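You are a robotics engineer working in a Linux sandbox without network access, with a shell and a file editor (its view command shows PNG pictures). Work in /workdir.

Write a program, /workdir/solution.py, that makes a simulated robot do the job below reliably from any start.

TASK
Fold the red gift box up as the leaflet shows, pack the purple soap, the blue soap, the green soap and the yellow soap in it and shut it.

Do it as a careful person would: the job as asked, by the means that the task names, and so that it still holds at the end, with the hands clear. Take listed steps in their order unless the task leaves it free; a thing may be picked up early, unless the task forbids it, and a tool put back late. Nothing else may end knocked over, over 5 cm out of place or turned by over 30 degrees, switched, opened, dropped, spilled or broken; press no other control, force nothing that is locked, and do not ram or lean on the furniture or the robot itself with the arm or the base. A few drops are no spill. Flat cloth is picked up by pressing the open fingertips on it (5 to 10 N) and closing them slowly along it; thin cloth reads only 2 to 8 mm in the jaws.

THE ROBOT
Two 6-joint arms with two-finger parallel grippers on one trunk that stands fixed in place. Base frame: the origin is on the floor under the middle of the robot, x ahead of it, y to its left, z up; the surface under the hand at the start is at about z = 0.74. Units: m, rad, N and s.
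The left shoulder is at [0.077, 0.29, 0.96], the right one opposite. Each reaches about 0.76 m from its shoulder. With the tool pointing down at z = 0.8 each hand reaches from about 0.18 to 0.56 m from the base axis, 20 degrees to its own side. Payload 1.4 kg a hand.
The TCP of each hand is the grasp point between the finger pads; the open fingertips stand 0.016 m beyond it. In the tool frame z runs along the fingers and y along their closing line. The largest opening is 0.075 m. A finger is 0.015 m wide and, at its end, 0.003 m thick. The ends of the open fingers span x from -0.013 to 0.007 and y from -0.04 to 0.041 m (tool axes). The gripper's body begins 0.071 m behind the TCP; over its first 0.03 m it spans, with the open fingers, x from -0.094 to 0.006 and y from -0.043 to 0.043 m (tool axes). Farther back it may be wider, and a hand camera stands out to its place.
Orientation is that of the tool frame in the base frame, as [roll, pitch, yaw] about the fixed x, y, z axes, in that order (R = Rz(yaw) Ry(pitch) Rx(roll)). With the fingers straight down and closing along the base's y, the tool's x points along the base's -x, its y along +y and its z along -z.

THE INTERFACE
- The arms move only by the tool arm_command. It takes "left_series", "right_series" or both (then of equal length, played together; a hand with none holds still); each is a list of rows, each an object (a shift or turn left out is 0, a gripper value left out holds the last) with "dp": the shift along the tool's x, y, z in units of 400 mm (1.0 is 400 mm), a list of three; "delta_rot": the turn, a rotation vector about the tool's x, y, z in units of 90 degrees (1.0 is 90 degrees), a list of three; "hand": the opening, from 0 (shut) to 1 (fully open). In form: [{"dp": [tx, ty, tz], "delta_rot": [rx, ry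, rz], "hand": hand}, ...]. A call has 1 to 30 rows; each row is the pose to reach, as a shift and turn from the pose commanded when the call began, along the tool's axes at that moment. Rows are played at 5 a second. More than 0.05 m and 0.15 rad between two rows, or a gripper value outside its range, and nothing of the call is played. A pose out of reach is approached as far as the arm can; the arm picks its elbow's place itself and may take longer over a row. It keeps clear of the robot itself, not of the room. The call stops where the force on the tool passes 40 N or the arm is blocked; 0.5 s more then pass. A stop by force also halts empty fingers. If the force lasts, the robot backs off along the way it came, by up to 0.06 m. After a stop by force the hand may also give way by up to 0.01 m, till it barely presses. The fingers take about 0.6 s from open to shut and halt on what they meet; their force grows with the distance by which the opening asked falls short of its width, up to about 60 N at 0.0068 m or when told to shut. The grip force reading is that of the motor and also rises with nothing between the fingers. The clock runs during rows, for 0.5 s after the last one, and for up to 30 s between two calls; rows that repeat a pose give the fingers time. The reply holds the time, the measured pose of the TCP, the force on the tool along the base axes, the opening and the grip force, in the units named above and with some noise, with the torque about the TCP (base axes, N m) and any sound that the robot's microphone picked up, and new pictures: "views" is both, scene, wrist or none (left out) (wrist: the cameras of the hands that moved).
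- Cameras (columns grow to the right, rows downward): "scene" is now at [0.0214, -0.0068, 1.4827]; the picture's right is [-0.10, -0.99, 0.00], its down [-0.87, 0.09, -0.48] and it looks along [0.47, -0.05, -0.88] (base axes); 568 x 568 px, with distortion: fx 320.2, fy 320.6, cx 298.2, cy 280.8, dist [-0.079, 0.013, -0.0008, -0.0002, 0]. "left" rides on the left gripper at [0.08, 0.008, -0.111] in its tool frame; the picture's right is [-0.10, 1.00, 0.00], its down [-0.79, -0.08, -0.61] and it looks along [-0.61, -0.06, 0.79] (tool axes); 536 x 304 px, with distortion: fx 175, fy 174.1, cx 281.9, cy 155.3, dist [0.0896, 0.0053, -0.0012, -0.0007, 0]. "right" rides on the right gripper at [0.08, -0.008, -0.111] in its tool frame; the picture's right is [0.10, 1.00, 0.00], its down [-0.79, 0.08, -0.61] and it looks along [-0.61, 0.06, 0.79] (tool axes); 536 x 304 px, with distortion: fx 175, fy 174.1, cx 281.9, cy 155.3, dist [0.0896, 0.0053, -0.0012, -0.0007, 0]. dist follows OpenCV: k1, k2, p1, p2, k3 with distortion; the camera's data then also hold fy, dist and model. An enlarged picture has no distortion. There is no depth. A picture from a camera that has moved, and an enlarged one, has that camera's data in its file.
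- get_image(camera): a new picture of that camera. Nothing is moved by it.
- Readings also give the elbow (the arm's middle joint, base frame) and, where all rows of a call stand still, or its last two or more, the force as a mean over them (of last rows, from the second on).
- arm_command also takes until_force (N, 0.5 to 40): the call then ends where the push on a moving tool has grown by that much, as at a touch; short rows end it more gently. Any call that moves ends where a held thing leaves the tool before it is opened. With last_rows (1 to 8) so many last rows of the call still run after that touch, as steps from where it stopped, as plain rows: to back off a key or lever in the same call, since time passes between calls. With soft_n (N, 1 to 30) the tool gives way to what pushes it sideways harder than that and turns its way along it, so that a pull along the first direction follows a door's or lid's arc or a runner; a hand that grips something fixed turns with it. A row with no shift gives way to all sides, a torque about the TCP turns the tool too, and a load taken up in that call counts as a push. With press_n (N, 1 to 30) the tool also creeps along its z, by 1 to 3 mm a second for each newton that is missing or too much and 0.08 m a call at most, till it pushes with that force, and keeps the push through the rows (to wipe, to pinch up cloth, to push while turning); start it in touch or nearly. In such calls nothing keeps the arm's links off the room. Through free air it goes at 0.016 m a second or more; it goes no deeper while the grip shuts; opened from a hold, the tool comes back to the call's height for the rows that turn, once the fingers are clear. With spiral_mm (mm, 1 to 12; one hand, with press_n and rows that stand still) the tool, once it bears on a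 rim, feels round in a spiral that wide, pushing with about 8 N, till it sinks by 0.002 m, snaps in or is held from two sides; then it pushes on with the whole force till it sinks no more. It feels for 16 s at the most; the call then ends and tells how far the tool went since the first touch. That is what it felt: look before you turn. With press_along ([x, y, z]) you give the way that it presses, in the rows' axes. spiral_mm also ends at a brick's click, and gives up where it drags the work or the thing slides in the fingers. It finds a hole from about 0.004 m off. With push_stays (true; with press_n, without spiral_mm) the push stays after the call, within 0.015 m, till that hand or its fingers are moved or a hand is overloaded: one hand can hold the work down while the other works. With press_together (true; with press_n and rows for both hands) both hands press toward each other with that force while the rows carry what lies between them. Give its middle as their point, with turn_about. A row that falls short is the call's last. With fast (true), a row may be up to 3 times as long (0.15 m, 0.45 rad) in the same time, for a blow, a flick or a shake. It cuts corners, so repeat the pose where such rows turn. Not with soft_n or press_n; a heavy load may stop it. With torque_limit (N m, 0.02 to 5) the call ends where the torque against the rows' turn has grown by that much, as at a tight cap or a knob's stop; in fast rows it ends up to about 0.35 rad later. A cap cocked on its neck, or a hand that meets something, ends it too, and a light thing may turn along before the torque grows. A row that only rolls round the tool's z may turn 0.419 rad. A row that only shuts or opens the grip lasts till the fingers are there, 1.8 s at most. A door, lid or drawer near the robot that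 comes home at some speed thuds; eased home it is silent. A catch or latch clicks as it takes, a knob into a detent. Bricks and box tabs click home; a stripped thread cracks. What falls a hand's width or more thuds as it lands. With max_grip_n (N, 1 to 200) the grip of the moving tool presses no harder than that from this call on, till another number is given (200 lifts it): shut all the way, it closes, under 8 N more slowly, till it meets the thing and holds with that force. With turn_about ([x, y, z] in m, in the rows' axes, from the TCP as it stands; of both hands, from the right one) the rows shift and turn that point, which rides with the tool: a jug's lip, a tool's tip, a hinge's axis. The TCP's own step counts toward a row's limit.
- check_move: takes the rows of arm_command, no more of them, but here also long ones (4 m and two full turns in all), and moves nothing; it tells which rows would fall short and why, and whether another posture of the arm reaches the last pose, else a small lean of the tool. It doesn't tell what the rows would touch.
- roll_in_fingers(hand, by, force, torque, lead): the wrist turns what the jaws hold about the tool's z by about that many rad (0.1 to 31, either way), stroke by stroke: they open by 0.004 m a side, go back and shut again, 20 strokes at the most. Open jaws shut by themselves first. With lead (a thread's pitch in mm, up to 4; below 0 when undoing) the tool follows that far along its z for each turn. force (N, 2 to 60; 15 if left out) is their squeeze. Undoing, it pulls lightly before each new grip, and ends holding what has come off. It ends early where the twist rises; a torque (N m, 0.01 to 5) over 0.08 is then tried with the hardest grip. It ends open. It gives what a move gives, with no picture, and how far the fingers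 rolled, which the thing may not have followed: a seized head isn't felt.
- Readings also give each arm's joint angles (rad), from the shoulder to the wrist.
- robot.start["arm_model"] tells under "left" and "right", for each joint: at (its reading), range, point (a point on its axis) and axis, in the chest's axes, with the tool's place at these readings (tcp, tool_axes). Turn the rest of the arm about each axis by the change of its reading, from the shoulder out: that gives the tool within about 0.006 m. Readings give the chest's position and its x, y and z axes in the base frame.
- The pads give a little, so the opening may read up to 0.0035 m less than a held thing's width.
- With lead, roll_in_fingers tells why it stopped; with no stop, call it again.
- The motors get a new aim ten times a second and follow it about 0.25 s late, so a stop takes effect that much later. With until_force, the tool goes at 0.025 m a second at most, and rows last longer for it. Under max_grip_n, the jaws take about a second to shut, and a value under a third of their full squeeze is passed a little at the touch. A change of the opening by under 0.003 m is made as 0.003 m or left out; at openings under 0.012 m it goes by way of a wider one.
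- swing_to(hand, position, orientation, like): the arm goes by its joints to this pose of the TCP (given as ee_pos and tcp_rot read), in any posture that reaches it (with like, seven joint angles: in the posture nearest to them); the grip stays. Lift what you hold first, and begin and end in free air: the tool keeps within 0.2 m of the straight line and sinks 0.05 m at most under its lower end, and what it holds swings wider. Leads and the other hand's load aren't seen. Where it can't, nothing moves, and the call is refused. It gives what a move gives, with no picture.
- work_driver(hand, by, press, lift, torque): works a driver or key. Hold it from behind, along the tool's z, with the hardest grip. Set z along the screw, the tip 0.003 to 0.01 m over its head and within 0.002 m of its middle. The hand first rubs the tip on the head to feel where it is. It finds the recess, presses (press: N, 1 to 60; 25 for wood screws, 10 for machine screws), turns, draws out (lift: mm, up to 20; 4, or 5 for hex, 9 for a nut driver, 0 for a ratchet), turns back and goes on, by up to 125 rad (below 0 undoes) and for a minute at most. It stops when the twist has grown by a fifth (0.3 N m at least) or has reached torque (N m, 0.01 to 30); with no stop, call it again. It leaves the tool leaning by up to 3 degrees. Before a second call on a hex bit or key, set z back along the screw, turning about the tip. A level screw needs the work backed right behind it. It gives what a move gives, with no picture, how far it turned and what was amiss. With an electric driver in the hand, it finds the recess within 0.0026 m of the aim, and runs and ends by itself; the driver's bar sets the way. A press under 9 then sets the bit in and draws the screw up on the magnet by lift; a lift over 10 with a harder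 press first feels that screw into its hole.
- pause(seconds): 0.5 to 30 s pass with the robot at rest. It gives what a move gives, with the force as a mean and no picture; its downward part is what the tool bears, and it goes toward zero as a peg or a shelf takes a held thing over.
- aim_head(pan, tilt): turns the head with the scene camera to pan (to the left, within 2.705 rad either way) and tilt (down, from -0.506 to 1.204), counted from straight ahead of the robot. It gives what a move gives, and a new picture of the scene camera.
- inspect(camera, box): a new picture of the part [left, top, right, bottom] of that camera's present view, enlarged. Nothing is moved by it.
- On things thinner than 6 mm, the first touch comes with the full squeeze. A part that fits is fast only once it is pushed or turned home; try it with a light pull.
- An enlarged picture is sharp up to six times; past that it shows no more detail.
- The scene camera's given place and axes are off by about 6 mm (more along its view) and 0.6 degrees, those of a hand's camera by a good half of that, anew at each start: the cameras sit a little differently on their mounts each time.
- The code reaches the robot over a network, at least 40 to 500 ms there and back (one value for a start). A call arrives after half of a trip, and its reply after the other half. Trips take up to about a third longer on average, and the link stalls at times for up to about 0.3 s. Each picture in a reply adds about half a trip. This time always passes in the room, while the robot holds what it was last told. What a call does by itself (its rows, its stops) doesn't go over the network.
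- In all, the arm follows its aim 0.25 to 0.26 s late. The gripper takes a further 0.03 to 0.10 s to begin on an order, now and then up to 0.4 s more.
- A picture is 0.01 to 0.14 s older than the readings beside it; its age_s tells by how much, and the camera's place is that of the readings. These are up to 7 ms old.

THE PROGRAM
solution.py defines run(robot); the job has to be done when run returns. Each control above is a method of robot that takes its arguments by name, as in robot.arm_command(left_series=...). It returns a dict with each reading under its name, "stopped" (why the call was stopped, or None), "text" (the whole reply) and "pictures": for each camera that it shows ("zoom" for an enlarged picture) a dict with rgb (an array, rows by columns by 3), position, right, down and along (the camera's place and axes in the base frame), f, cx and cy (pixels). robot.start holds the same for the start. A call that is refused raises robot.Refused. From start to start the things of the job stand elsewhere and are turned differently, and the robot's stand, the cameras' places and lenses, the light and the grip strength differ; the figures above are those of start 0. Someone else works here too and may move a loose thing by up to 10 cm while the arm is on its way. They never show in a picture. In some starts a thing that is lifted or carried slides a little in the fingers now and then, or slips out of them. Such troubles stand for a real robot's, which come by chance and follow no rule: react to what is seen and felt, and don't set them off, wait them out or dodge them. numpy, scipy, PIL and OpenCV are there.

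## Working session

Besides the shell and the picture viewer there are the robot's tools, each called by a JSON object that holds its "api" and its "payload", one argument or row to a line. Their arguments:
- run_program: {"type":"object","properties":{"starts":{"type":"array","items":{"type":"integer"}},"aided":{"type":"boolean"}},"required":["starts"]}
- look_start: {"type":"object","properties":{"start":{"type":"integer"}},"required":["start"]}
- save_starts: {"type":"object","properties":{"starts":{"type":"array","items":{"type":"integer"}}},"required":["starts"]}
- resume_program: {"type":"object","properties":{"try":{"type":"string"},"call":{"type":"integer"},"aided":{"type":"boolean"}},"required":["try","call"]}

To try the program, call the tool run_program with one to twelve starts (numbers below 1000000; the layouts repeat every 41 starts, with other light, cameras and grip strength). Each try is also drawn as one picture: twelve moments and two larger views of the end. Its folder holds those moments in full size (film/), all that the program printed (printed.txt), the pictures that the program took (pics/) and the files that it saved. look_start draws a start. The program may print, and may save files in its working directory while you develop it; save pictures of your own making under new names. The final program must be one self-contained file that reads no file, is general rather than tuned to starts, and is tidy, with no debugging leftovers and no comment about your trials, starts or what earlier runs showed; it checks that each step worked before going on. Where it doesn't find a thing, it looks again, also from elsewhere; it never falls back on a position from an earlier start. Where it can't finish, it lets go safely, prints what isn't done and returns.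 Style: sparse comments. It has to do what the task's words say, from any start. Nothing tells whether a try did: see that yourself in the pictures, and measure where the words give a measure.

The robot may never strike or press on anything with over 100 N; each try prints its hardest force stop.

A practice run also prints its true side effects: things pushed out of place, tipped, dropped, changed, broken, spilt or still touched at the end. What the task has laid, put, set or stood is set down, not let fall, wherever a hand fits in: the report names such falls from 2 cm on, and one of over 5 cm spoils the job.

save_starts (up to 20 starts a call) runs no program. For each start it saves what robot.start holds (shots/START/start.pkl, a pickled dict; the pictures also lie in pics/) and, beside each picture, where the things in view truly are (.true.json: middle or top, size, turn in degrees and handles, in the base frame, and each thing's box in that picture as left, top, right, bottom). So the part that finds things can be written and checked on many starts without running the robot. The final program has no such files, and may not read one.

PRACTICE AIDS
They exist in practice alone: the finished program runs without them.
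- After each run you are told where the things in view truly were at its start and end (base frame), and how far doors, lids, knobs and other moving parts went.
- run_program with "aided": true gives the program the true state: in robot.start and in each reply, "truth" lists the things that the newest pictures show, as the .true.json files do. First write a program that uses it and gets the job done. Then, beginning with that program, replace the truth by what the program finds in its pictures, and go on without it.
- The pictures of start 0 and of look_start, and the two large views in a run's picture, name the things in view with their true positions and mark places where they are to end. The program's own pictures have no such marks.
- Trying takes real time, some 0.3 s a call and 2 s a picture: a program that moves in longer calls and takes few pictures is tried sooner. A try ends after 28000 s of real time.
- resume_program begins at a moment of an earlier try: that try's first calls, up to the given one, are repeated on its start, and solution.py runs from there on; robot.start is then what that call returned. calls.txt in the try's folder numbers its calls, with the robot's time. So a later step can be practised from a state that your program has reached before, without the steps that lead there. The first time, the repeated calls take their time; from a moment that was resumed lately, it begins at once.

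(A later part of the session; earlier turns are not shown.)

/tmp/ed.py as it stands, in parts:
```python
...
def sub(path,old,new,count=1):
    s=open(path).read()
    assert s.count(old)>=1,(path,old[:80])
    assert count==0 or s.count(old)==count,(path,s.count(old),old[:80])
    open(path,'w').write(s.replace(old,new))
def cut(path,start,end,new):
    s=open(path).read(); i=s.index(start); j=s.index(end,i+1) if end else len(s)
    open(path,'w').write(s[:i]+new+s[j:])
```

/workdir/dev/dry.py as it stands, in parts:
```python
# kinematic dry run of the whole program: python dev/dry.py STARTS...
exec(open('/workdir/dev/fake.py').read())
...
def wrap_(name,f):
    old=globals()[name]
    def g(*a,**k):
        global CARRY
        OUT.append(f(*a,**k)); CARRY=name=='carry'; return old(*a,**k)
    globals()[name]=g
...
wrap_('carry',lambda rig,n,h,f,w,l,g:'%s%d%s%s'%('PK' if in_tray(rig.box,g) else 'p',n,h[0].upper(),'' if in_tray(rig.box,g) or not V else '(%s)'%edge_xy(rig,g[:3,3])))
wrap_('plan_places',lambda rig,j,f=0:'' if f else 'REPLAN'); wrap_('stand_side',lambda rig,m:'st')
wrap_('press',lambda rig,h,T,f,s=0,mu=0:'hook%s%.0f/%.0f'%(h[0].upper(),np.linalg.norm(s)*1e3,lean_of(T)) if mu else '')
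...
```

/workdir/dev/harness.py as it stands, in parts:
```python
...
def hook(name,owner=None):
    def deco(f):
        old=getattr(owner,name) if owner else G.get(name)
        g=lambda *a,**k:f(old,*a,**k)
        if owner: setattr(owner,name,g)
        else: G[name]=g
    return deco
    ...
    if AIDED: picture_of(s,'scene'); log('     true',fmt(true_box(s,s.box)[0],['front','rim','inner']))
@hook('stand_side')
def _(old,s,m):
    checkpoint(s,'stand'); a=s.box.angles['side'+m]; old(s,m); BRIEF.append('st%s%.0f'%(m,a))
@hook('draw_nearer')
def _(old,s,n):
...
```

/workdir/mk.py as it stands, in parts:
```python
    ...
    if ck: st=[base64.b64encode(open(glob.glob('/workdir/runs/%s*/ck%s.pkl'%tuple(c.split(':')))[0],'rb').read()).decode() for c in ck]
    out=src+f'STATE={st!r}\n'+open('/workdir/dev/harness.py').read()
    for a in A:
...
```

```bash
cd /workdir && python - <<'EOF'
import sys; sys.path.insert(0,'dev')
from ed import *
cut('dev/harness.py',"@hook('stand_side')","@hook('draw_nearer')","")
sub('dev/dry.py',"; wrap_('stand_side',lambda rig,m:'st')","")
EOF
export OMP_NUM_THREADS=1 OPENBLAS_NUM_THREADS=1
(python dev/dry.py 32 17 0 1 2 3 4 5 6 7 8 9 10 11 12 13 14 15 16 18 19 > /tmp/dryA.txt 2>&1 &) ; (python dev/dry.py 20 21 22 23 24 25 26 27 28 29 30 31 33 34 35 36 37 38 39 40 > /tmp/dryB.txt 2>&1 &); cat src/g_rig.py src/i_plan.py src/j_eyes.py
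```

```text
class Rig:
    """Moves the hands to true poses and keeps them clear of the room."""

    def __init__(self, robot):
        self.robot, self.reply = robot, robot.start
        self.arm = {hand: Arm(hand, robot.start) for hand in SIDE}
        self.asked = {hand: self.arm[hand].read(robot.start) for hand in SIDE}
        self.opening = {hand: robot.start[hand + "_opening"] for hand in SIDE}
        self.trim = {hand: np.zeros(3) for hand in SIDE}
        self.room, self.box, self.clicks, self.halted = Room(), None, 0, set()
        self.white = {camera: white_of(picture) for camera, picture in robot.start["pictures"].items()}
        self.scene, self.skew, self.last_look = None, np.eye(4), None
        self.rng = np.random.default_rng(0)

    def call(self, name, **arguments):
        reply = getattr(self.robot, name)(**arguments)
        if "left_ee_pos" in reply:
            self.reply = reply
        self.clicks += reply["text"].count("click")
        return reply

    def inside(self):
        return [name for name, T in self.room.soaps.items() if in_tray(self.box, T)]

    def note(self, box):
        """Notes how the box stands now; the soaps in it have gone along."""
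        for name in self.inside():
            self.room.soaps[name] = box.T @ inv(self.box.T) @ self.room.soaps[name]
        self.box = box

    def where(self, hand):
        """A load bends the joints further than their readings show."""
        arm = self.arm[hand]
        read = arm.read(self.reply)
        bent = joints(hand, self.asked[hand]) - joints(hand, read)
        return arm.at(arm.solve(arm.true(read)) - UNSEEN_GIVE * bent)

    def aim(self, hand):
        return shifted(self.arm[hand].true(self.asked[hand]), -self.trim[hand])

    def posture(self, hand):
        return self.arm[hand].solve(self.where(hand))

    def width(self, hand):
        return self.reply[hand + "_opening"]

    def body(self, hand):
        return spheres(hand, self.posture(hand), self.width(hand))

    def balls(self):
        return np.concatenate([np.c_[self.body(hand), RADII] for hand in SIDE])

    def loaded(self, hand, T, force, torque=(0, 0, 0)):
        """The pose to ask for so that the soft arm, standing at T, exerts this force and torque."""
        q = self.arm[hand].solve(T)
        return self.arm[hand].at(q + give(hand, q, np.concatenate(np.broadcast_arrays(force, torque), -1)))

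    def force_for(self, hand, T, shift):
        """The change of force that moves the fingertips so far."""
        return np.linalg.solve((self.loaded(hand, T, 0.1 * np.eye(3)) - self.loaded(hand, T, 0 * UP))[:, :3, 3], 0.1 * shift)

    def rows(self, hand, steps):
        start, out = self.asked[hand] @ inv(TIP), []
        for T, opening in steps:
            step = inv(start) @ T @ inv(TIP)
            out.append({"dp": (step[:3, 3] / 0.4).tolist(), "delta_rot": (rotvec(step) / (np.pi / 2)).tolist(),
                        "hand": float(np.clip(opening / JAWS, 0, 1))})
        return out

    def play(self, paths, **options):
        """Plays lists of poses, or of (pose, opening), for one hand or both. Tells whether all went through."""
        steps = {hand: [(self.asked[hand], self.opening[hand])] for hand in paths}
        for row in zip(*paths.values()):
            goals = {hand: item if isinstance(item, tuple) else (item, steps[hand][-1][1])
                     for hand, item in zip(paths, row)}
            ways = {hand: gap(steps[hand][-1][0], self.arm[hand].order(shifted(T, self.trim[hand])))
                    for hand, (T, _) in goals.items()}
            n = int(max(max(np.linalg.norm(d[:3]) / 0.046, np.linalg.norm(d[3:]) / 0.145) for d in ways.values())) + 1
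            for hand, d in ways.items():
                steps[hand] += [(nudged(steps[hand][-1][0], d * (i + 1) / n), goals[hand][1]) for i in range(n)]
        first, tries = 1, 0
        while first < max(map(len, steps.values())):
            part = {hand: steps[hand][first:first + 30] for hand in paths}
            leads = {hand: between(self.asked[hand], part[hand][0][0], 0.047, 0.147) for hand in paths}
            extra = max(map(len, leads.values())) - 1
            for hand in paths:
                lead = [leads[hand][min(i, len(leads[hand]) - 1)] for i in range(extra)]
                part[hand] = ([(T, part[hand][0][1]) for T in lead] + part[hand])[:30]
            reply = self.call("arm_command", **{h + "_series": self.rows(h, part[h]) for h in paths}, **options)
            cut = reply["stopped"] or "out of reach" in reply["text"] or "now the measured" in reply["text"]
            for hand in paths:
                self.asked[hand], self.opening[hand] = part[hand][-1]
                if cut:
                    self.asked[hand] = self.arm[hand].read(reply)
                    self.halted.add(hand)
            slip = re.search(r"row (\d+) [^\n]*held thing left", reply["text"])
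            if slip and tries < 4:
                first, tries = first + max(0, int(slip[1]) - 1 - extra), tries + 1
            elif cut:
                return False
            else:
                first += 30 - extra
        return True

    def move(self, hand, T, opening=None, step=0.04, rest=0, **options):
        opening = self.opening[hand] if opening is None else opening
        path = between(self.aim(hand), T, step, min(step * 5, 0.14)) + [T] * rest
        return self.play({hand: [(T, opening) for T in path]}, **options)

    def merit(self, hand, poses, opening, box=None, alone=False, without=(), touching=False):
        """Millimetres of room to spare for each pose."""
        q = self.arm[hand].solve(poses)
        merit = leeway(self.arm[hand].asked(q))
        able = merit > 0
        if not able.any():
            return merit
        others = [] if alone else [self.body(OTHER[hand])]
        spare = self.room.clearance(spheres(hand, q[able], opening), box or self.box, others, without, touching)
        merit[able] = np.minimum(merit[able], spare / MM)
        return merit

    def travel(self, hand, T, opening=None):
        """Goes to T by a clear way, and notes how far the arm sags there."""
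        opening = self.opening[hand] if opening is None else opening
        arm, other = self.arm[hand], self.body(OTHER[hand])
        if hand in self.halted:
            # After a stop, only a reading in free air tells what the arm is now told.
            self.asked[hand], self.trim[hand] = arm.read(self.reply), np.zeros(3)
            self.halted.remove(hand)
        widest = max(opening, self.width(hand))
        start, goal = arm.solve(self.aim(hand)), arm.solve(T)

        def spare(q):
            P = spheres(hand, q, widest)
            ahead = dot(P[:, N_HAND + 2] - P[:, -1], unit(P[:, -1] - [0.06, 0.3 * SIDE[hand], 0.96]))
            return np.minimum(self.room.clearance(P, self.box, [other]), ahead - 0.06)

        for margin in (0.02, 0.008, 0.0):
            way = find_way(start, goal, spare, margin, self.rng)
            if way:
                break
        else:
            raise Failed(f"there is no clear way for the {hand} hand")
        self.trim[hand] *= UP
        arrived = self.play({hand: [(pose, opening) for pose in poses_along(arm, way, 0.045)]})
        if arrived:
            self.trim[hand] = np.clip(self.trim[hand] + (T - self.where(hand))[:3, 3], -0.012, 0.012) * UP
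        return arrived

    def stand_aside(self, *hands):
        """Takes the hands where they hide least of the work from the head's camera."""
        sights = np.concatenate([self.box.corners()] + [np.tile(T[:3, 3], (5, 1)) for T in self.room.soaps.values()])
        for hand in hands or sorted(SIDE, key=lambda hand: -self.where(hand)[2, 3]):
            way, reach, z = every(np.arange(-10, 100, 15) * DEG, (0.16, 0.22, 0.28), (0.95, 1.02, 1.09))
            out = np.c_[np.cos(way), SIDE[hand] * np.sin(way), 0 * way]
            poses = pose([0.06, 0.3 * SIDE[hand], 0] + out * reach[:, None] + UP * z[:, None], frame(-UP, -out))
            q = self.arm[hand].solve(poses)
            hides = [hidden(self.scene.T[:3, 3], sights, np.c_[P, RADII + 0.03]).mean() for P in spheres(hand, q, JAWS)]
            merit = self.merit(hand, poses, JAWS)
            value = np.minimum(merit, 15) - 200 * (merit < 2) - 100 * np.array(hides) - 9 * (np.abs(way) < 0.3)
            best = np.argmax(value - 4 * np.abs(q - self.posture(hand)).max(1))
            if np.abs(q[best] - self.posture(hand)).max() > 0.1:
                self.travel(hand, poses[best])

    def back_off(self, *hands):
        """Lets go and lifts the hands straight up from wherever they have got to."""
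        for hand in hands:
            T = self.where(hand)
            opening = min(JAWS, self.width(hand) + 0.012) if self.width(hand) > 0.002 else 0
            self.play({hand: [(T, opening)] * 3 + [shifted(backed(T, d), 2 * d * UP) for d in (0.005, 0.012, 0.02)]},
                      max_grip_n=200)
AMPLE, GOOD = 15, 5
BULK = np.r_[N_FINGERS - 4, N_FINGERS + np.array([1, 7, 9, 10]), N_HAND + np.array([0, 2, 4, 6])]


def loads_at(place, loads):
    return np.concatenate([loads[..., :3] @ place[:3, :3].T, loads[..., 3:] @ place[:3, :3].T], -1)


def in_reach(rig, hand, path, place, steps):
    """The ways of a path that the hand can reach: their numbers, merits, postures and postures to ask for."""
    arm = rig.arm[hand]
    poses = place @ path.poses[:, steps]
    q = arm.solve(poses)
    off_edge = np.where(poses[..., 2, 3] < TABLE + 0.012, rig.room.depth(poses[..., :3, 3]) / MM - 8, 99)
    merit = np.minimum(path.spare, np.minimum(leeway(arm.asked(q)), off_edge).min(1))
    ways = np.flatnonzero(merit > 0)
    q = q[ways]
    asked = q + give(hand, q, loads_at(place, path.loads[ways][:, steps]))
    strain = np.linalg.norm((arm.at(asked) - poses[ways])[..., :3, 3], axis=-1)
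    # A tightly folded arm reads its force badly.
    unfolded = np.where(path.loads[ways][:, steps, 2] < -10, (2.7 - q[..., 2]) * 25, 99)
    ease = np.minimum.reduce([leeway(arm.asked(asked)), (0.095 - strain) * 500, unfolded])
    return ways, np.minimum(merit[ways], ease.min(1)), q, asked


def in_the_clear(rig, hand, path, place, steps, most, soaps, moving=()):
    """The best of those ways, rated also for what the arm might run into, with their spheres."""
    ways, merit, q, asked = in_reach(rig, hand, path, place, steps)
    wrist = links(hand, q)[0] @ np.r_[WRIST, 1]
    near = np.minimum(distances(wrist[..., :3], rig.room.fixtures + ROBOT_BLOCKS).min(1) / MM - 40, merit)
    best = np.argsort(-np.minimum(near, AMPLE) - 0.3 * path.liking[ways])[:most]
    best = best[near[best] > 0]
    ways, merit = ways[best], merit[best]
    true, asked = (spheres(hand, p[best], path.openings[steps]) for p in (q, asked))
    spare = np.minimum.reduce([rig.room.off_fixtures(true), off_itself(true), off_itself(asked) + 0.003])
    if soaps:
        spare = np.minimum(spare, 2 * off_things(true, soaps, False))
    for i, step in enumerate(steps):
        arm = true[:, i, N_HAND:] - place[:3, 3]
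        blocks = [TOP] + path.boxes[step].blocks(moving)
        spare[:, i] = np.minimum(spare[:, i], (distances(arm @ place[:3, :3], blocks) - LINK_RADII - 0.008).min(-1))
    merit = np.minimum(merit, spare.min(1) / MM)
    return tuple(v[merit > 0] for v in (ways, merit, true, asked))


def box_fits(room, corners, place):
    """Millimetres between the box and the fixtures, or by which it is safely on the table."""
    clear = distances(apply(place, corners), room.fixtures + ROBOT_BLOCKS[1:]).min() / MM
    return min(clear, room.depth(place[:3, 3]) / MM - 75)


def best_pair(liking, merit, arms, i, j, rounds):
    """Of the pairs of ways i and j, the best once the room between the arms is counted in."""
    (true_a, asked_a), (true_b, asked_b) = arms
    merit = np.minimum(merit, apart(asked_a[:, :, BULK][i], RADII[BULK], asked_b[:, :, BULK][j], RADII[BULK]).min(1) / MM - 11)
    order = np.argsort(-(merit + liking))
    order, best = order[merit[order] > 0], (-9, 0)
    for k in np.array_split(order[:20 * rounds], rounds):
        if not len(k) or merit[k[0]] + liking[k[0]] < best[0] + 1:
            break
        for P, Q, margin in ((true_a, true_b, 8), (asked_a, asked_b, 5)):
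            merit[k] = np.minimum(merit[k], apart(P[i[k]], RADII, Q[j[k]], RADII).min(1) / MM - margin)
        best = max(best, max(zip(np.where(merit[k] > 0, merit[k] + liking[k], -9), k)))
    return best


def best_way(rig, job, place, soaps=(), thorough=False):
    """Score, working hand, and the numbers of its way and of the helper's."""
    best = (-9, None, 0, 0)
    limit = min(AMPLE, box_fits(rig.room, job.corners, place))
    steps = np.union1d(spaced(len(job.work.boxes), 24), job.keys) if thorough else job.keys
    care = 3 if thorough else 1
    for hand in SIDE if limit > 0 else ():
        a, merit_a, *arm_a = in_the_clear(rig, hand, job.work, place, steps, 30 * care, soaps, job.moving)
        if not len(a) or (np.minimum(merit_a, limit) + job.work.liking[a]).max() < best[0]:
            continue
        b, merit_b, *arm_b = in_the_clear(rig, OTHER[hand], job.helper, place, steps, 80 * care, soaps)
        i, j = np.nonzero(np.abs(job.work.line[a, None] - job.helper.line[b]) < 0.025)
        liking = job.work.liking[a[i]] + job.helper.liking[b[j]]
        merit = np.minimum(np.minimum(merit_a[i], merit_b[j]), limit)
        keep = np.argsort(-(merit + liking))[:900 * care]
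        i, j = i[keep], j[keep]
        score, k = best_pair(liking[keep], merit[keep], (arm_a, arm_b), i, j, 4 * care ** 2)
        if score > best[0]:
            best = (score, hand, a[i[k]], b[j[k]])
    return best


def places_around(room, box, turnable):
    """Places for the box on a grid over the table, and what it costs to get there."""
    start = apply(inv(room.edge), box.T[:3, 3])
    square = np.arctan2(-room.edge[1, 0], -room.edge[0, 0])
    square += np.pi * (abs(wrap(box.yaw - square)) > np.pi / 2)
    yaws = square + np.arange(-45, 46, 11.25) * DEG if turnable else [box.yaw]
    depth, along, yaw = every(np.arange(0.095, 0.31, 0.025), start[1] + np.arange(-8, 9) * 0.045, yaws)
    places = pose(apply(room.edge, np.c_[depth, along, 0 * depth]) * [1, 1, 0], turn(yaw[:, None] * UP))
    cost = np.hypot(depth - start[0], along - start[1]) / 0.06 + np.abs(wrap(yaw - box.yaw)) / 0.5
    near = np.linalg.norm(places[:, :2, 3] - [0.25, 0], axis=1) < 0.48
    return places[near], cost[near]


def find_place(rig, jobs, box, soaps=(), allowed=None):
    """The place that suits the next job, and as many as can be of those after it."""
    places, cost = places_around(rig.room, box, can_turn(box))
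    value = np.full(len(places), -99.0)
    for k in np.argsort(cost):
        if cost[k] > 10 + 3 * min(len(jobs) - 1, 3) - value.max():
            break
        if allowed and not allowed(places[k]):
            continue
        score = best_way(rig, jobs[0], places[k], soaps)[0]
        value[k] = min(score, 10) - cost[k] - 20 * (score < 0)
        for job in jobs[1:4] if score > 4 and value[k] + 9 > value.max() else ():
            if best_way(rig, job, places[k], soaps)[0] < GOOD + 1:
                break
            value[k] += 3
    best = (-99, None)
    for k in np.argsort(-value)[:12]:
        if value[k] < max(best[0], -25):
            break
        quick, sure = (min(best_way(rig, jobs[0], places[k], soaps, thorough)[0], 10) for thorough in (False, True))
        if sure > 0 and value[k] + sure - quick > best[0]:
            best = (value[k] + sure - quick, places[k])
    return best[1]


def can_turn(box):
    return any(55 < box.angles[name] < 110 for name in ("side+", "side-"))
def view_of(rig, camera, picture=None):
    picture = picture or rig.call("get_image", camera=camera)["pictures"][camera]
    T = rig.arm[camera].camera(rig.arm[camera].read(rig.reply)) if camera in SIDE else camera_pose(picture) @ rig.skew
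    return View(picture, T, rig.white[camera], rig.balls()).cover(*rig.room.leaflet)


def close_view(rig, P):
    """An enlarged picture of these points from the head's camera."""
    pixels = rig.scene.project(P)
    low, high = pixels.min(0), pixels.max(0)
    half = np.clip((high - low).max() / 2 + 18, 48, rig.scene.size.min() / 2)
    middle = np.clip((low + high) / 2, half, rig.scene.size - half)
    reply = rig.call("inspect", camera="scene", box=np.r_[middle - half, middle + half].astype(int).tolist())
    return view_of(rig, "scene", reply["pictures"]["zoom"])


def survey(rig):
    """Finds the blank, the table and the leaflet, and sets the head's camera right by the blank."""
    for hand in SIDE:
        for way in (rig.posture(hand)[0], -1.4):
            rig.travel(hand, rig.arm[hand].at([way, -0.45, 1.8, 1.42, np.pi / 2, 0]))
    pan, tilt = rig.robot.start["head pan, tilt"]
    for swing in (0, 0.45, -0.45, 0.9, -0.9):
        if swing:
            rig.call("aim_head", pan=pan + swing, tilt=tilt)
        rig.scene = view_of(rig, "scene")
        match = red_in(rig.scene)
        box = fit_box(match, search_box(rig.scene, Box(HOME), np.arange(72) * 5 * DEG), {}, (8, 4, 2, 1))
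        if match.misfit(match.drawings(box)) < 0.3:
            break
    else:
        raise Failed("the red gift box is not to be seen")
    view = close_view(rig, box.corners())
    rig.skew = inv(view.T) @ fit_camera(view, box, 0.008, 0.01, (4, 2, 1, 1))[0]
    rig.box, rig.scene.T, room = box, rig.scene.T @ rig.skew, rig.room
    foot = find_leaflet(rig.scene, box, room, find_table(rig.scene, box, room))
    room.leaflet = [leaflet_block(foot, 0.02)]
    # The table stands in a corner of the room; its right end may be out of sight.
    right = min(room.ends[0] - 0.05, room.ends[1] - 1.29)
    room.fixtures = [leaflet_block(foot, 0.2), (room.edge @ pose([room.deep + 0.1, 0, 0]), np.array([0.1, 2, 2])),
                     (room.edge @ pose([0, right - 0.1, 0]), np.array([2, 0.1, 2]))]


def see_box(rig, earlier=()):
    """Looks where the box is now, and how the panels stand whose earlier angles are given."""
    known = rig.box
    for swing in (3, 9, 36, 36):
        rig.stand_aside()
        before = rig.box
        framed = np.r_[before.corners(), before.but(earlier).corners()]
        view = close_view(rig, framed)
        rig.last_look = framed, view.red + 1 - view.free
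        box, misfit = find_box(view.cover(*rig.room.soap_blocks()), before, earlier)
        if misfit > 0.45:
            box = search_box(view_of(rig, "scene"), known, np.arange(-swing, swing + 1) * 5 * DEG)
            earlier = {**{name: known.angles[name] for name in ("back", "lid") if known.angles["lid"] > 3}, **dict(earlier)}
        rig.note(box)
        if misfit <= 0.45 and np.abs(gap(before.T, box.T)[:2]).max() < 0.025:
            return
    if misfit > 0.45:
        raise Failed("the box is not to be seen as it should stand")


def box_still_there(rig):
    """Whether no red shows where the last look at the box found none."""
    framed, red = rig.last_look
    new = (close_view(rig, framed).red > 0.8) & (cv2.dilate(np.float32(red), np.ones((5, 5))) < 0.3)
    return cv2.morphologyEx(np.uint8(new), cv2.MORPH_OPEN, np.ones((3, 3))).sum() < 150


def views_of_soaps(rig, missing):
    """Views that may show the missing soaps: where they were last, the whole table, and then from the hands."""
    room = rig.room
    if room.soaps:
        yield close_view(rig, np.concatenate([block_points(T, SOAP) for T in room.soaps.values()]))
    unseen = PLAN[::8, ::8].reshape(-1, 3)
    unseen = unseen[(room.depth(unseen) > 0) & (distances(unseen, room.fixtures) > 0.02)]
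    for hand in (None, "left", "right", "left", "right"):
        if hand:
            spots = np.array([room.soaps[name][:3, 3] for name in missing if name in room.soaps] or unseen)
            poses, share = looks_at(rig, hand, spots, [0.35, 0, TABLE + 0.17], [0.25, 0.5, 0.06])
            if not len(poses) or not rig.travel(hand, poses[np.argmax(share + rig.rng.uniform(0, 0.2, len(share)))], JAWS):
                continue
            yield view_of(rig, hand)
            rig.stand_aside(hand)
        view = view_of(rig, "scene")
        spots = [T[:3, 3] for T, _ in (find_soap(view, name, rig.box, room) for name in missing) if T is not None]
        if spots:
            yield close_view(rig, np.concatenate([block_points(pose(p), SOAP) for p in spots]))


def see_soaps(rig):
    missing, best = set(HUES), {}
    for count, view in enumerate(views_of_soaps(rig, missing)):
        for name in sorted(missing):
            T, misfit = find_soap(view, name, rig.box, rig.room)
            if misfit < best.get(name, np.inf):
                rig.room.soaps[name], best[name] = T, misfit
            if best.get(name, np.inf) < 0.12 + 0.3 * count:
                missing.remove(name)
        if not missing:
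            break
    if missing - set(best):
        raise Failed(f"the {min(missing - set(best))} soap is not to be seen")


def look(rig, earlier=()):
    see_box(rig, earlier)
    if not rig.inside() or rig.box.angles["back"] + rig.box.angles["lid"] < 85:
        see_soaps(rig)


def soap_offset(rig, name, hand):
    """The small move that takes the soap from where it was seen to where the hand's camera has it; or None."""
    T, view = rig.room.soaps[name], view_of(rig, hand)
    if view.at(view.toward(T[:3, 3], rig.box).free, block_points(T, SOAP / 2, 4)[None]).mean() < 0.4:
        return np.eye(4)
    seen, misfit = find_soap(view, name, rig.box, rig.room, T[:3, 3])
    if seen is None or np.linalg.norm(gap(T, seen)[:2]) > 0.022:
        return None
    # The picture doesn't tell how far off the hand is along the line of sight.
    d, sight = gap(T, seen), unit(T[:3, 3] - view.T[:3, 3])
    shift = d[:3] - (d[:3] @ sight) * sight
    return shifted(slid(T, [0, 0, wrap(d[5], np.pi)]), shift) @ inv(T) if misfit < 0.12 else np.eye(4)


def looks_at(rig, hand, P, middle, spread):
    """Free poses of a hand over the table, and the share of these points that its camera takes in from each."""
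    arm, view = rig.arm[hand], view_of(rig, hand)
    poses = pose(middle + rig.rng.uniform(-1, 1, (2500, 3)) * spread, leaning(rig.rng, 2500, 50))
    poses = poses[rig.merit(hand, poses, JAWS) > 20]
    pixels = np.array([view.project(P, T @ arm.mount) for T in poses]).reshape(len(poses), len(P), 2)
    return poses, (view.inside(pixels) & ~((pixels[..., 1] > 130) & (np.abs(pixels[..., 0] - 280) < 140))).mean(1)


def viewpoints(rig, hand, count):
    """Postures as unlike each other as can be from which the hand's camera sees much of the blank."""
    poses, share = looks_at(rig, hand, rim_of(rig.box), rig.box.point(0, 0, 120), [0.16, 0.2, 0.05])
    poses = poses[share > min(0.45, 0.7 * share.max())]
    Q = rig.arm[hand].solve(poses)
    chosen = [np.argmin(np.abs(Q - rig.posture(hand)).max(1))]
    while len(chosen) < count:
        chosen.append(np.argmax(np.linalg.norm((Q[:, None] - Q[chosen]) * [2, 2, 1, 1, 1, 0.6], axis=-1).min(1)))
    tour = chosen[:1]
    while len(tour) < len(set(chosen)):
        tour.append(min(set(chosen) - set(tour), key=lambda k: np.abs(Q[k] - Q[tour[-1]]).max()))
    return poses[tour]


def calibrate(rig, hand):
    """Learns an arm's errors from how its camera sees the blank."""
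    arm = rig.arm[hand]
    for attempt in range(3):
        arm.views, arm.errors = [], 0 * arm.errors
        for T in viewpoints(rig, hand, 10):
            rig.travel(hand, T, JAWS)
            view = view_of(rig, hand).cover(*rig.room.soap_blocks())
            seen, doubt = fit_camera(view, rig.box, 0.015, 0.06, (16, 16, 8, 8, 4, 2))
            if doubt < 0.002:
                arm.learn(arm.read(rig.reply), seen)
        rig.stand_aside(hand)
        if not box_still_there(rig):
            look(rig)
        elif len(arm.views) > 4:
            return
    raise Failed(f"the {hand} hand's camera does not show the blank well")
```

```bash
cd /workdir && cat src/l_soap.py
```

```text
SPOTS = [(x, y) for y in (39, -26) for x in (-40, 40)]
OPEN_FOR_SOAP, SHUT_ON_SOAP, OFF_SOAP = 0.07, 0.03, 0.053


def soap_grips(alongs=(-0.026, -0.02, -0.011, 0, 0.011, 0.02, 0.026)):
    """Poses of a hand in a soap's axes; the jaws close across its width."""
    flip, tilt, along = every((0, 180), range(-56, 57, 7), alongs)
    R = turn(flip[:, None] * DEG * UP) @ turn(tilt[:, None] * DEG * EY) @ np.diag([-1.0, 1, -1])
    height = -0.005 + 0.007 * np.abs(np.sin(tilt * DEG))
    return pose(np.c_[along, 0 * along, height], R), -np.abs(tilt) / 14 - np.abs(along) * 100


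def stances(T, rolls, pitches=(0,)):
    """A soap at T, also tipped a little with one edge still down."""
    roll, pitch = every(rolls, pitches) * DEG
    R = turn(roll[:, None] * EX) @ turn(pitch[:, None] * EY)
    return T @ pose(UP * (np.abs(R[:, 2]) @ SOAP / 2 - SOAP[2] / 2)[:, None], R), -(np.abs(roll) + np.abs(pitch)) * 12


def soap_points(T):
    return apply(T, every((-0.5, -0.17, 0.17, 0.5), (-0.5, 0, 0.5), (-0.5,)).T * SOAP)


def lowest_way(rig, name, hand, postures, grip):
    """The hand's poses by way of these postures, each as low as is clear; or None."""
    arm = rig.arm[hand]
    counts = np.abs(np.diff(postures, axis=0)).max(1) / 0.1 + np.linalg.norm(np.diff(arm.at(postures)[:, :3, 3], axis=0), axis=1) / 0.025
    poses = arm.at(np.concatenate([np.linspace(a, b, int(n) + 3) for a, b, n in zip(postures, postures[1:], counts)]))
    under = np.array([soap_points(T) for T in poses @ inv(grip)])
    drop = UP * (TABLE - under[..., 2].min(1))[:, None]
    poses, under = shifted(poses, drop), under + drop[:, None]
    if rig.room.depth(under.mean(1)).min() < 0.03:
        return None
    blocks = rig.box.blocks() + rig.room.soap_blocks([name]) + rig.room.fixtures
    heights = np.full(len(poses), np.inf)
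    for height in (0.015, 0.036, 0.066, 0.085):
        todo = np.flatnonzero(np.isinf(heights))
        todo = todo[distances(under[todo] + height * UP, blocks).min(1) > 0.012 + 0.013 * (height < 0.03)] if len(todo) else todo
        if len(todo):
            heights[todo[rig.merit(hand, shifted(poses[todo], height * UP), SOAP[1], without=[name]) > 1]] = height
    if np.isinf(heights).any():
        return None
    heights = np.max([np.pad(heights, 2, "edge")[i:i + len(heights)] for i in range(5)], 0)
    return shifted(poses, heights[:, None] * UP)


def low_way(rig, name, hand, first, last, grip):
    """The lowest way from above the soap to above its goal: straight, or round what stands between."""
    a, b = rig.arm[hand].solve(np.array([first, last]))
    middle, aside = rig.arm[hand].at((a + b) / 2), np.cross(UP, unit(gap(first, last)[:3] + 1e-6))
    vias = [[]] + [[rig.arm[hand].solve(shifted(middle, d * aside))] for d in (0.06, -0.06, 0.12, -0.12, 0.19, -0.19)]
    ways = [lowest_way(rig, name, hand, np.array([a, *via, b]), grip) for via in vias]
    return min((way for way in ways if way is not None), key=lambda way: (way[:, 2, 3] - first[2, 3]).sum(), default=None)


def any_way(rig, name, hand, first, last, grip):
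    """A way over the table that may rise higher."""
    arm, room, other = rig.arm[hand], rig.room, rig.body(OTHER[hand])
    blocks = [TOP] + rig.box.blocks() + room.soap_blocks([name]) + room.fixtures

    def spare(q):
        P = np.array([soap_points(T) for T in arm.at(q) @ inv(grip)])
        return np.minimum.reduce([room.clearance(spheres(hand, q, SOAP[1]), rig.box, [other], [name]),
                                  distances(P, blocks).min(1) - 0.012, room.depth(P.mean(1)) - 0.02])

    ends = arm.solve(shifted(np.array([first, last]), 0.04 * UP))
    way = spare(ends).min() > 0 and leeway(arm.asked(ends)).min() > 0 and find_way(*ends, spare, 0.005, rig.rng)
    return np.array([arm.at(ends[0])] + poses_along(arm, way, 0.03)) if way else None


def plan_carry(rig, name, start, goals, likings):
    """The best way to take a soap to one of these poses: the hand, its poses on the way and the goal."""
    grips, liking = soap_grips()
    starts, start_liking = stances(start, (0, -11, 11))
    options = []
    for hand in SIDE:
        merit = rig.merit(hand, starts[:, None] @ grips, OPEN_FOR_SOAP, without=[name], touching=True)
        value = np.where(merit > 0, np.minimum(merit, 8) + start_liking[:, None] + liking, -99)
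        mine = []
        for g in np.argsort(-value.max(0))[:max(24, 6000 // len(goals))]:
            s = np.argmax(value[:, g])
            if value[s, g] < -90:
                break
            merit = rig.merit(hand, goals @ grips[g], OFF_SOAP, without=[name], touching=True)
            total = np.where(merit > 0, np.minimum(merit, 8) + likings + value[s, g], -99)
            mine += [(total[k], hand, g, s, k) for k in np.argsort(-total)[:2] if total[k] > -90]
        options += sorted(mine, reverse=True)[:14]
    options.sort(reverse=True)
    for find, (_, hand, g, s, k) in [(low_way, option) for option in options] + [(any_way, option) for option in options[:4]]:
        first, last = starts[s] @ grips[g], goals[k] @ grips[g]
        way = find(rig, name, hand, first, last, grips[g])
        if way is not None:
            return hand, first, way, last, goals[k]
    return None


def take(rig, name, hand, first):
    """Looks at the soap from close by, feels with open fingers what it lies on, and grips it. Gives the hand's pose."""
    rig.travel(hand, shifted(first, 0.05 * UP), OPEN_FOR_SOAP)
    offset = soap_offset(rig, name, hand)
    if offset is None:
        return None
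    first = offset @ first
    floor = shifted(first, -0.005 * UP)
    if not rig.play({hand: between(rig.aim(hand), floor, 0.013) + [rig.loaded(hand, floor, -2 * UP)] * 2}):
        return None
    first = shifted(first, np.clip((rig.where(hand) - floor)[2, 3], -0.008, 0.025) * UP)
    return first if rig.play({hand: [first] + [(first, SHUT_ON_SOAP)] * 4}) else None


def carry(rig, name, hand, first, way, last, goal):
    def holding():
        return SOAP[1] - 0.007 < rig.width(hand) < SOAP[1] + 0.008

    taken = take(rig, name, hand, first)
    done = taken is not None and holding()
    if done:
        across = between(taken, shifted(way[0], max(0, (taken - first)[2, 3]) * UP), 0.015) + list(way[1:])
        lower = between(way[-1], shifted(last, 0.001 * UP), 0.012) + [last]
        done = all(rig.play({hand: rows}) and holding() for rows in (across, lower))
    if done:
        rig.play({hand: [(last, OFF_SOAP)] * 4 + between(last, shifted(last, 0.07 * UP), 0.02)})
        rig.room.soaps[name] = level(goal, TABLE + 2 * HALF_CARD * in_tray(rig.box, goal))
    else:
        if holding():
            rig.move(hand, shifted(rig.where(hand), -0.08 * UP), step=0.008, until_force=12)
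        rig.back_off(hand)
    rig.stand_aside(hand)
    see_soaps(rig)


def packed(box, T):
    """Whether a soap lies flat in the tray and leaves room for the wings and the flap."""
    P = apply(inv(box.T), soap_points(T)) / MM
    return np.abs(P[:, 0]).max() < 82 and P[:, 1].min() > -64 and P[:, 1].max() < 83 and P[:, 2].max() < 8


def packing_hand(box):
    """The hand on the side away from the lid."""
    return min(SIDE, key=lambda hand: SIDE[hand] * box.T[1, 1])


def table_spots(rig, name, passed, hand):
    """Poses on the table near a hand that are clear of the other soaps and of these points."""
    room, shoulder = rig.room, np.array([0.06, 0.3 * SIDE[hand], TABLE])
    middle = apply(inv(room.edge), shoulder)[1]
    depth, along, yaw = every(np.arange(0.042, 0.42, 0.02), middle + np.arange(-0.6, 0.6, 0.02), (0, 25, -25, 90))
    P = apply(room.edge, np.c_[depth, along, 0 * depth + SOAP[2] / 2])
    x, y, _ = (P - shoulder).T
    near = (np.hypot(x, y) < np.where(yaw < 90, 0.675, 0.5)) & (P[:, 0] > 0.26) & (distances(P, room.fixtures) > 0.08)
    spots = pose(P, turn((np.arctan2(y, x) + yaw * DEG)[:, None] * UP))[near & (room.depth(P) > 0.04)]
    P = np.array([soap_points(T) for T in spots])
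    clear = cKDTree(passed[:, :2]).query(P[..., :2], distance_upper_bound=0.1)[0].min(1) > 0.02
    return spots[clear & (distances(P, room.soap_blocks([name])).min(1) > 0.027)]


def ease(rig, hand, spots, box, grips=None):
    """How well a hand could take a soap from each of these poses, were the other soaps gone."""
    grips, liking = grips or soap_grips((-0.011, 0.011))
    merit = rig.merit(hand, spots[:, None] @ grips, OPEN_FOR_SOAP, box, True, HUES, True)
    return np.where(merit > 0, np.minimum(merit, 8) + liking + 5, 0).max(1)


def set_down_at(rig, name, spots, liking):
    order = np.argsort(-liking - rig.rng.uniform(0, 1, len(liking)))
    for some in (order[:100], rig.rng.permutation(order[100:])[:150]):
        goals = np.concatenate([spots[some], spots[some] @ pose(R=turn(np.pi * UP))])
        plan = len(some) and plan_carry(rig, name, rig.room.soaps[name], goals, np.tile(liking[some], 2))
        if plan:
            carry(rig, name, *plan)
            return True
    return False


def hooks(T, way, rng):
    """Poses in which the shut fingers lie over the soap's edge, so that they can draw it this way."""
    back = -way @ T[:3, :3]
    axis = np.argmax(np.abs(back[:2]) / SOAP[:2] ** 0.5)
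    edge = np.clip(back * SOAP[axis] / 2 / abs(back[axis]), 0.009 - SOAP / 2, SOAP / 2 - 0.009)
    edge[axis] = np.sign(back[axis]) * SOAP[axis] / 2
    out = np.sign(back[axis]) * np.eye(3)[axis]
    R = leaning(rng, 6000, 68)
    R = R[(lean_of(R) > 40) & (R[:, :, 2] @ out > 0.4)]
    P = SHUT_FINGERS @ np.swapaxes(R, 1, 2)
    rows = np.arange(len(R))
    lowest = P[rows, np.argmin(P[..., 2], 1)]
    behind = (lowest @ out)[:, None] - P @ out - 0.009
    k = np.argmin(np.where(behind > 0, P[..., 2], 1), 1)
    good = (behind[rows, k] < 0.004) & (P[rows, k, 2] - lowest[:, 2] > 0.0028)
    return T @ pose(edge + UP * SOAP[2] / 2 - P[rows, k], R)[good]


def draw_nearer(rig, name):
    """Draws a soap that no hand can take hold of toward one of them."""
    T, room = rig.room.soaps[name], rig.room
    blocks = rig.box.blocks() + room.soap_blocks([name]) + room.fixtures
    options = []
    for hand, angle in itertools.product(SIDE, range(-45, 46, 15)):
        shoulder = unit([0.06 - T[0, 3], 0.3 * SIDE[hand] - T[1, 3], 0])
        way = turn(angle * DEG * UP) @ shoulder
        lengths = np.arange(0.01, 0.085, 0.01)
        P = soap_points(T) + UP * 0.003 + lengths[:, None, None] * way
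        free = (distances(P, blocks).min(1) > np.minimum(lengths / 2, 0.012)) & (room.depth(P).min(1) > 0.015)
        shift = 0.01 * np.cumprod(free).sum() * way
        if shift @ shoulder > 0.018:
            poses = hooks(T, way, rig.rng)
            merit = np.minimum(*(rig.merit(hand, shifted(poses, d), 0, without=[name]) for d in (0 * shift, shift)))
            value = np.where(merit > 0, np.minimum(merit, 6) - lean_of(poses) / 5, -99)
            gain = shift @ shoulder * 100 + 3 * (hand == packing_hand(rig.box))
            options += [(value[k] + gain, hand, poses[k], shift) for k in np.argsort(-value)[:1] if value[k] > -90]
    if not options:
        return False
    _, hand, start, shift = max(options, key=lambda option: option[0])
    press(rig, hand, start, 3, shift, 1.1)
    rig.stand_aside(hand)
    room.soaps[name] = shifted(T, shift)
    see_soaps(rig)
    return True


def park(rig, name, passed, box):
    """Takes a soap to a spot clear of these points, from which it can be fetched when the box stands so."""
    spots = table_spots(rig, name, passed, packing_hand(box))
    value = ease(rig, packing_hand(box), spots, box)
    spots, value = spots[value > 4], value[value > 4]
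    blocked = (np.linalg.norm(spots[:, None, :2, 3] - spots[:, :2, 3], axis=-1) < 0.08).sum(1)
    return set_down_at(rig, name, spots, value - 7 * blocked / max(len(spots), 1))


def fetch(rig, name, passed):
    """Brings a soap that is hard to reach better within reach of the packing hand."""
    hand = packing_hand(rig.box)
    now = ease(rig, hand, rig.room.soaps[name][None], rig.box)[0]
    if now > 9.5:
        return False
    spots = table_spots(rig, name, passed, hand)
    value = ease(rig, hand, spots, rig.box)
    return set_down_at(rig, name, spots[value > now + 2], value[value > now + 2]) or (now < 7 and draw_nearer(rig, name))


def loose_soaps(rig):
    names = [name for name, T in rig.room.soaps.items() if not (folded(rig.box, "back") and in_tray(rig.box, T))]
    return sorted(names, key=lambda name: rig.room.soaps[name][0, 3])


def in_the_way(rig, points, margin):
    tree = cKDTree(points[:, :2])
    return [name for name in loose_soaps(rig)
            if tree.query(soap_points(rig.room.soaps[name])[:, :2])[0].min() < margin]


def clear_the_table(rig, now, later, box):
    """Moves the soaps out of the way of what comes now, and if it can be, of all that comes later too."""
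    for _ in range(14):
        far = [name for name in loose_soaps(rig) if ease(rig, packing_hand(box), rig.room.soaps[name][None], box)[0] < 3]
        if not (any(any(park(rig, name, later, box) for name in group) or any(fetch(rig, name, now) for name in group)
                    for group in (far, in_the_way(rig, later, 0.011)))
                or any(park(rig, name, now, rig.box) for name in in_the_way(rig, now, 0.011))):
            return


def free_spots(rig, name):
    """Poses in the tray that are clear of the other soaps, with how much they are liked."""
    box, goals, likings = rig.box, [np.zeros((0, 4, 4))], [[]]
    for (x, y), flip in itertools.product(SPOTS, (0, np.pi)):
        T = pose(box.point(x, y, 3) + UP * SOAP[2] / 2, box.T[:3, :3] @ turn(flip * UP))
        if distances(soap_points(T) + 0.005 * UP, rig.room.soap_blocks([name])).min() > 0.002:
            poses, liking = stances(T, (0, -12, 12), (0, -9, 9, -18, 18))
            goals.append(poses)
            likings.append(liking)
    return np.concatenate(goals), np.concatenate(likings)


def pack_one(rig, name):
    goals, likings = free_spots(rig, name)
    plan = len(goals) and plan_carry(rig, name, rig.room.soaps[name], goals, likings)
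    if plan:
        carry(rig, name, *plan)
    return bool(plan)


def hand_on(rig, name):
    """Takes a soap to a spot from which fewer moves bring it into the tray."""
    grips, liking = soap_grips((-0.011, 0.011))
    spots = np.concatenate([rig.rng.permutation(table_spots(rig, name, rig.box.footprint(), hand))[:400] for hand in SIDE])
    spots = spots[np.linalg.norm(spots[:, :2, 3] - rig.room.soaps[name][:2, 3], axis=1) > 0.03]
    starts, ends = (np.array([rig.merit(hand, poses[:, None] @ grips, opening, None, True, [name], True) for hand in SIDE])
                    for poses, opening in ((spots, OPEN_FOR_SOAP), (free_spots(rig, name)[0], OFF_SOAP)))
    for moves in (1, 2):
        ends = ends.max(1, keepdims=True, initial=0)
        value = np.where((starts > 3) & (ends > 0.5), np.minimum(starts, 8) + np.minimum(ends, 5) + liking, 0).max((0, 2))
        if set_down_at(rig, name, spots[value > 2], value[value > 2]):
            return True
        ends = starts[:, value > 2]
    return False


def make_room(rig, names):
    """Moves the box to where one of these soaps can be put in, or else anywhere away from them."""
    room, (grips, _) = rig.room, soap_grips()
    places, cost = places_around(room, rig.box, True)
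    inside, corners = inv(rig.box.place) @ free_spots(rig, names[0])[0][::4], rim_of(rig.box.but(T=HOME))
    options = []
    for k in np.argsort(cost + rig.rng.uniform(0, 1.5, len(cost))):
        box = rig.box.but(T=places[k] @ HOME)
        if (cost[k] > 0.7 and box_fits(room, corners, places[k]) > 10
                and way_for_box(room, rig.box, places[k], room.soap_blocks(rig.inside()))[1] > 0.003):
            merit = [np.minimum(*(rig.merit(hand, poses[:, None] @ grips, OPEN_FOR_SOAP, box, True, HUES, True).max(0, initial=0)
                                  for poses in (np.array([room.soaps[name] for name in names]), places[k] @ inside)))
                     for hand in SIDE]
            options.append((min(np.max(merit), 5) - cost[k] / 2, k))
        if len(options) > 60:
            break
    if options:
        move_box(rig, places[max(options)[1]])


def pack(rig):
    """Puts the soaps in one by one. Those out of reach are brought nearer; if that doesn't help, the box is moved."""
    for to_go in range(len(HUES), 0, -1):
        for attempt in range(14):
            see_box(rig)
            names = [name for name, T in rig.room.soaps.items() if not packed(rig.box, T)]
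            if len(names) < to_go:
                break
            names.sort(key=lambda name: np.linalg.norm(rig.room.soaps[name][:2, 3] - rig.box.T[:2, 3]))
            names = list(np.roll(names, -(attempt // 2)))
            ways = (pack_one,) if attempt % 5 == 4 else (pack_one, hand_on, draw_nearer)
            if not any(way(rig, name) for way in ways for name in names):
                make_room(rig, names)
        else:
            raise Failed("the soaps are not all in the box")
```

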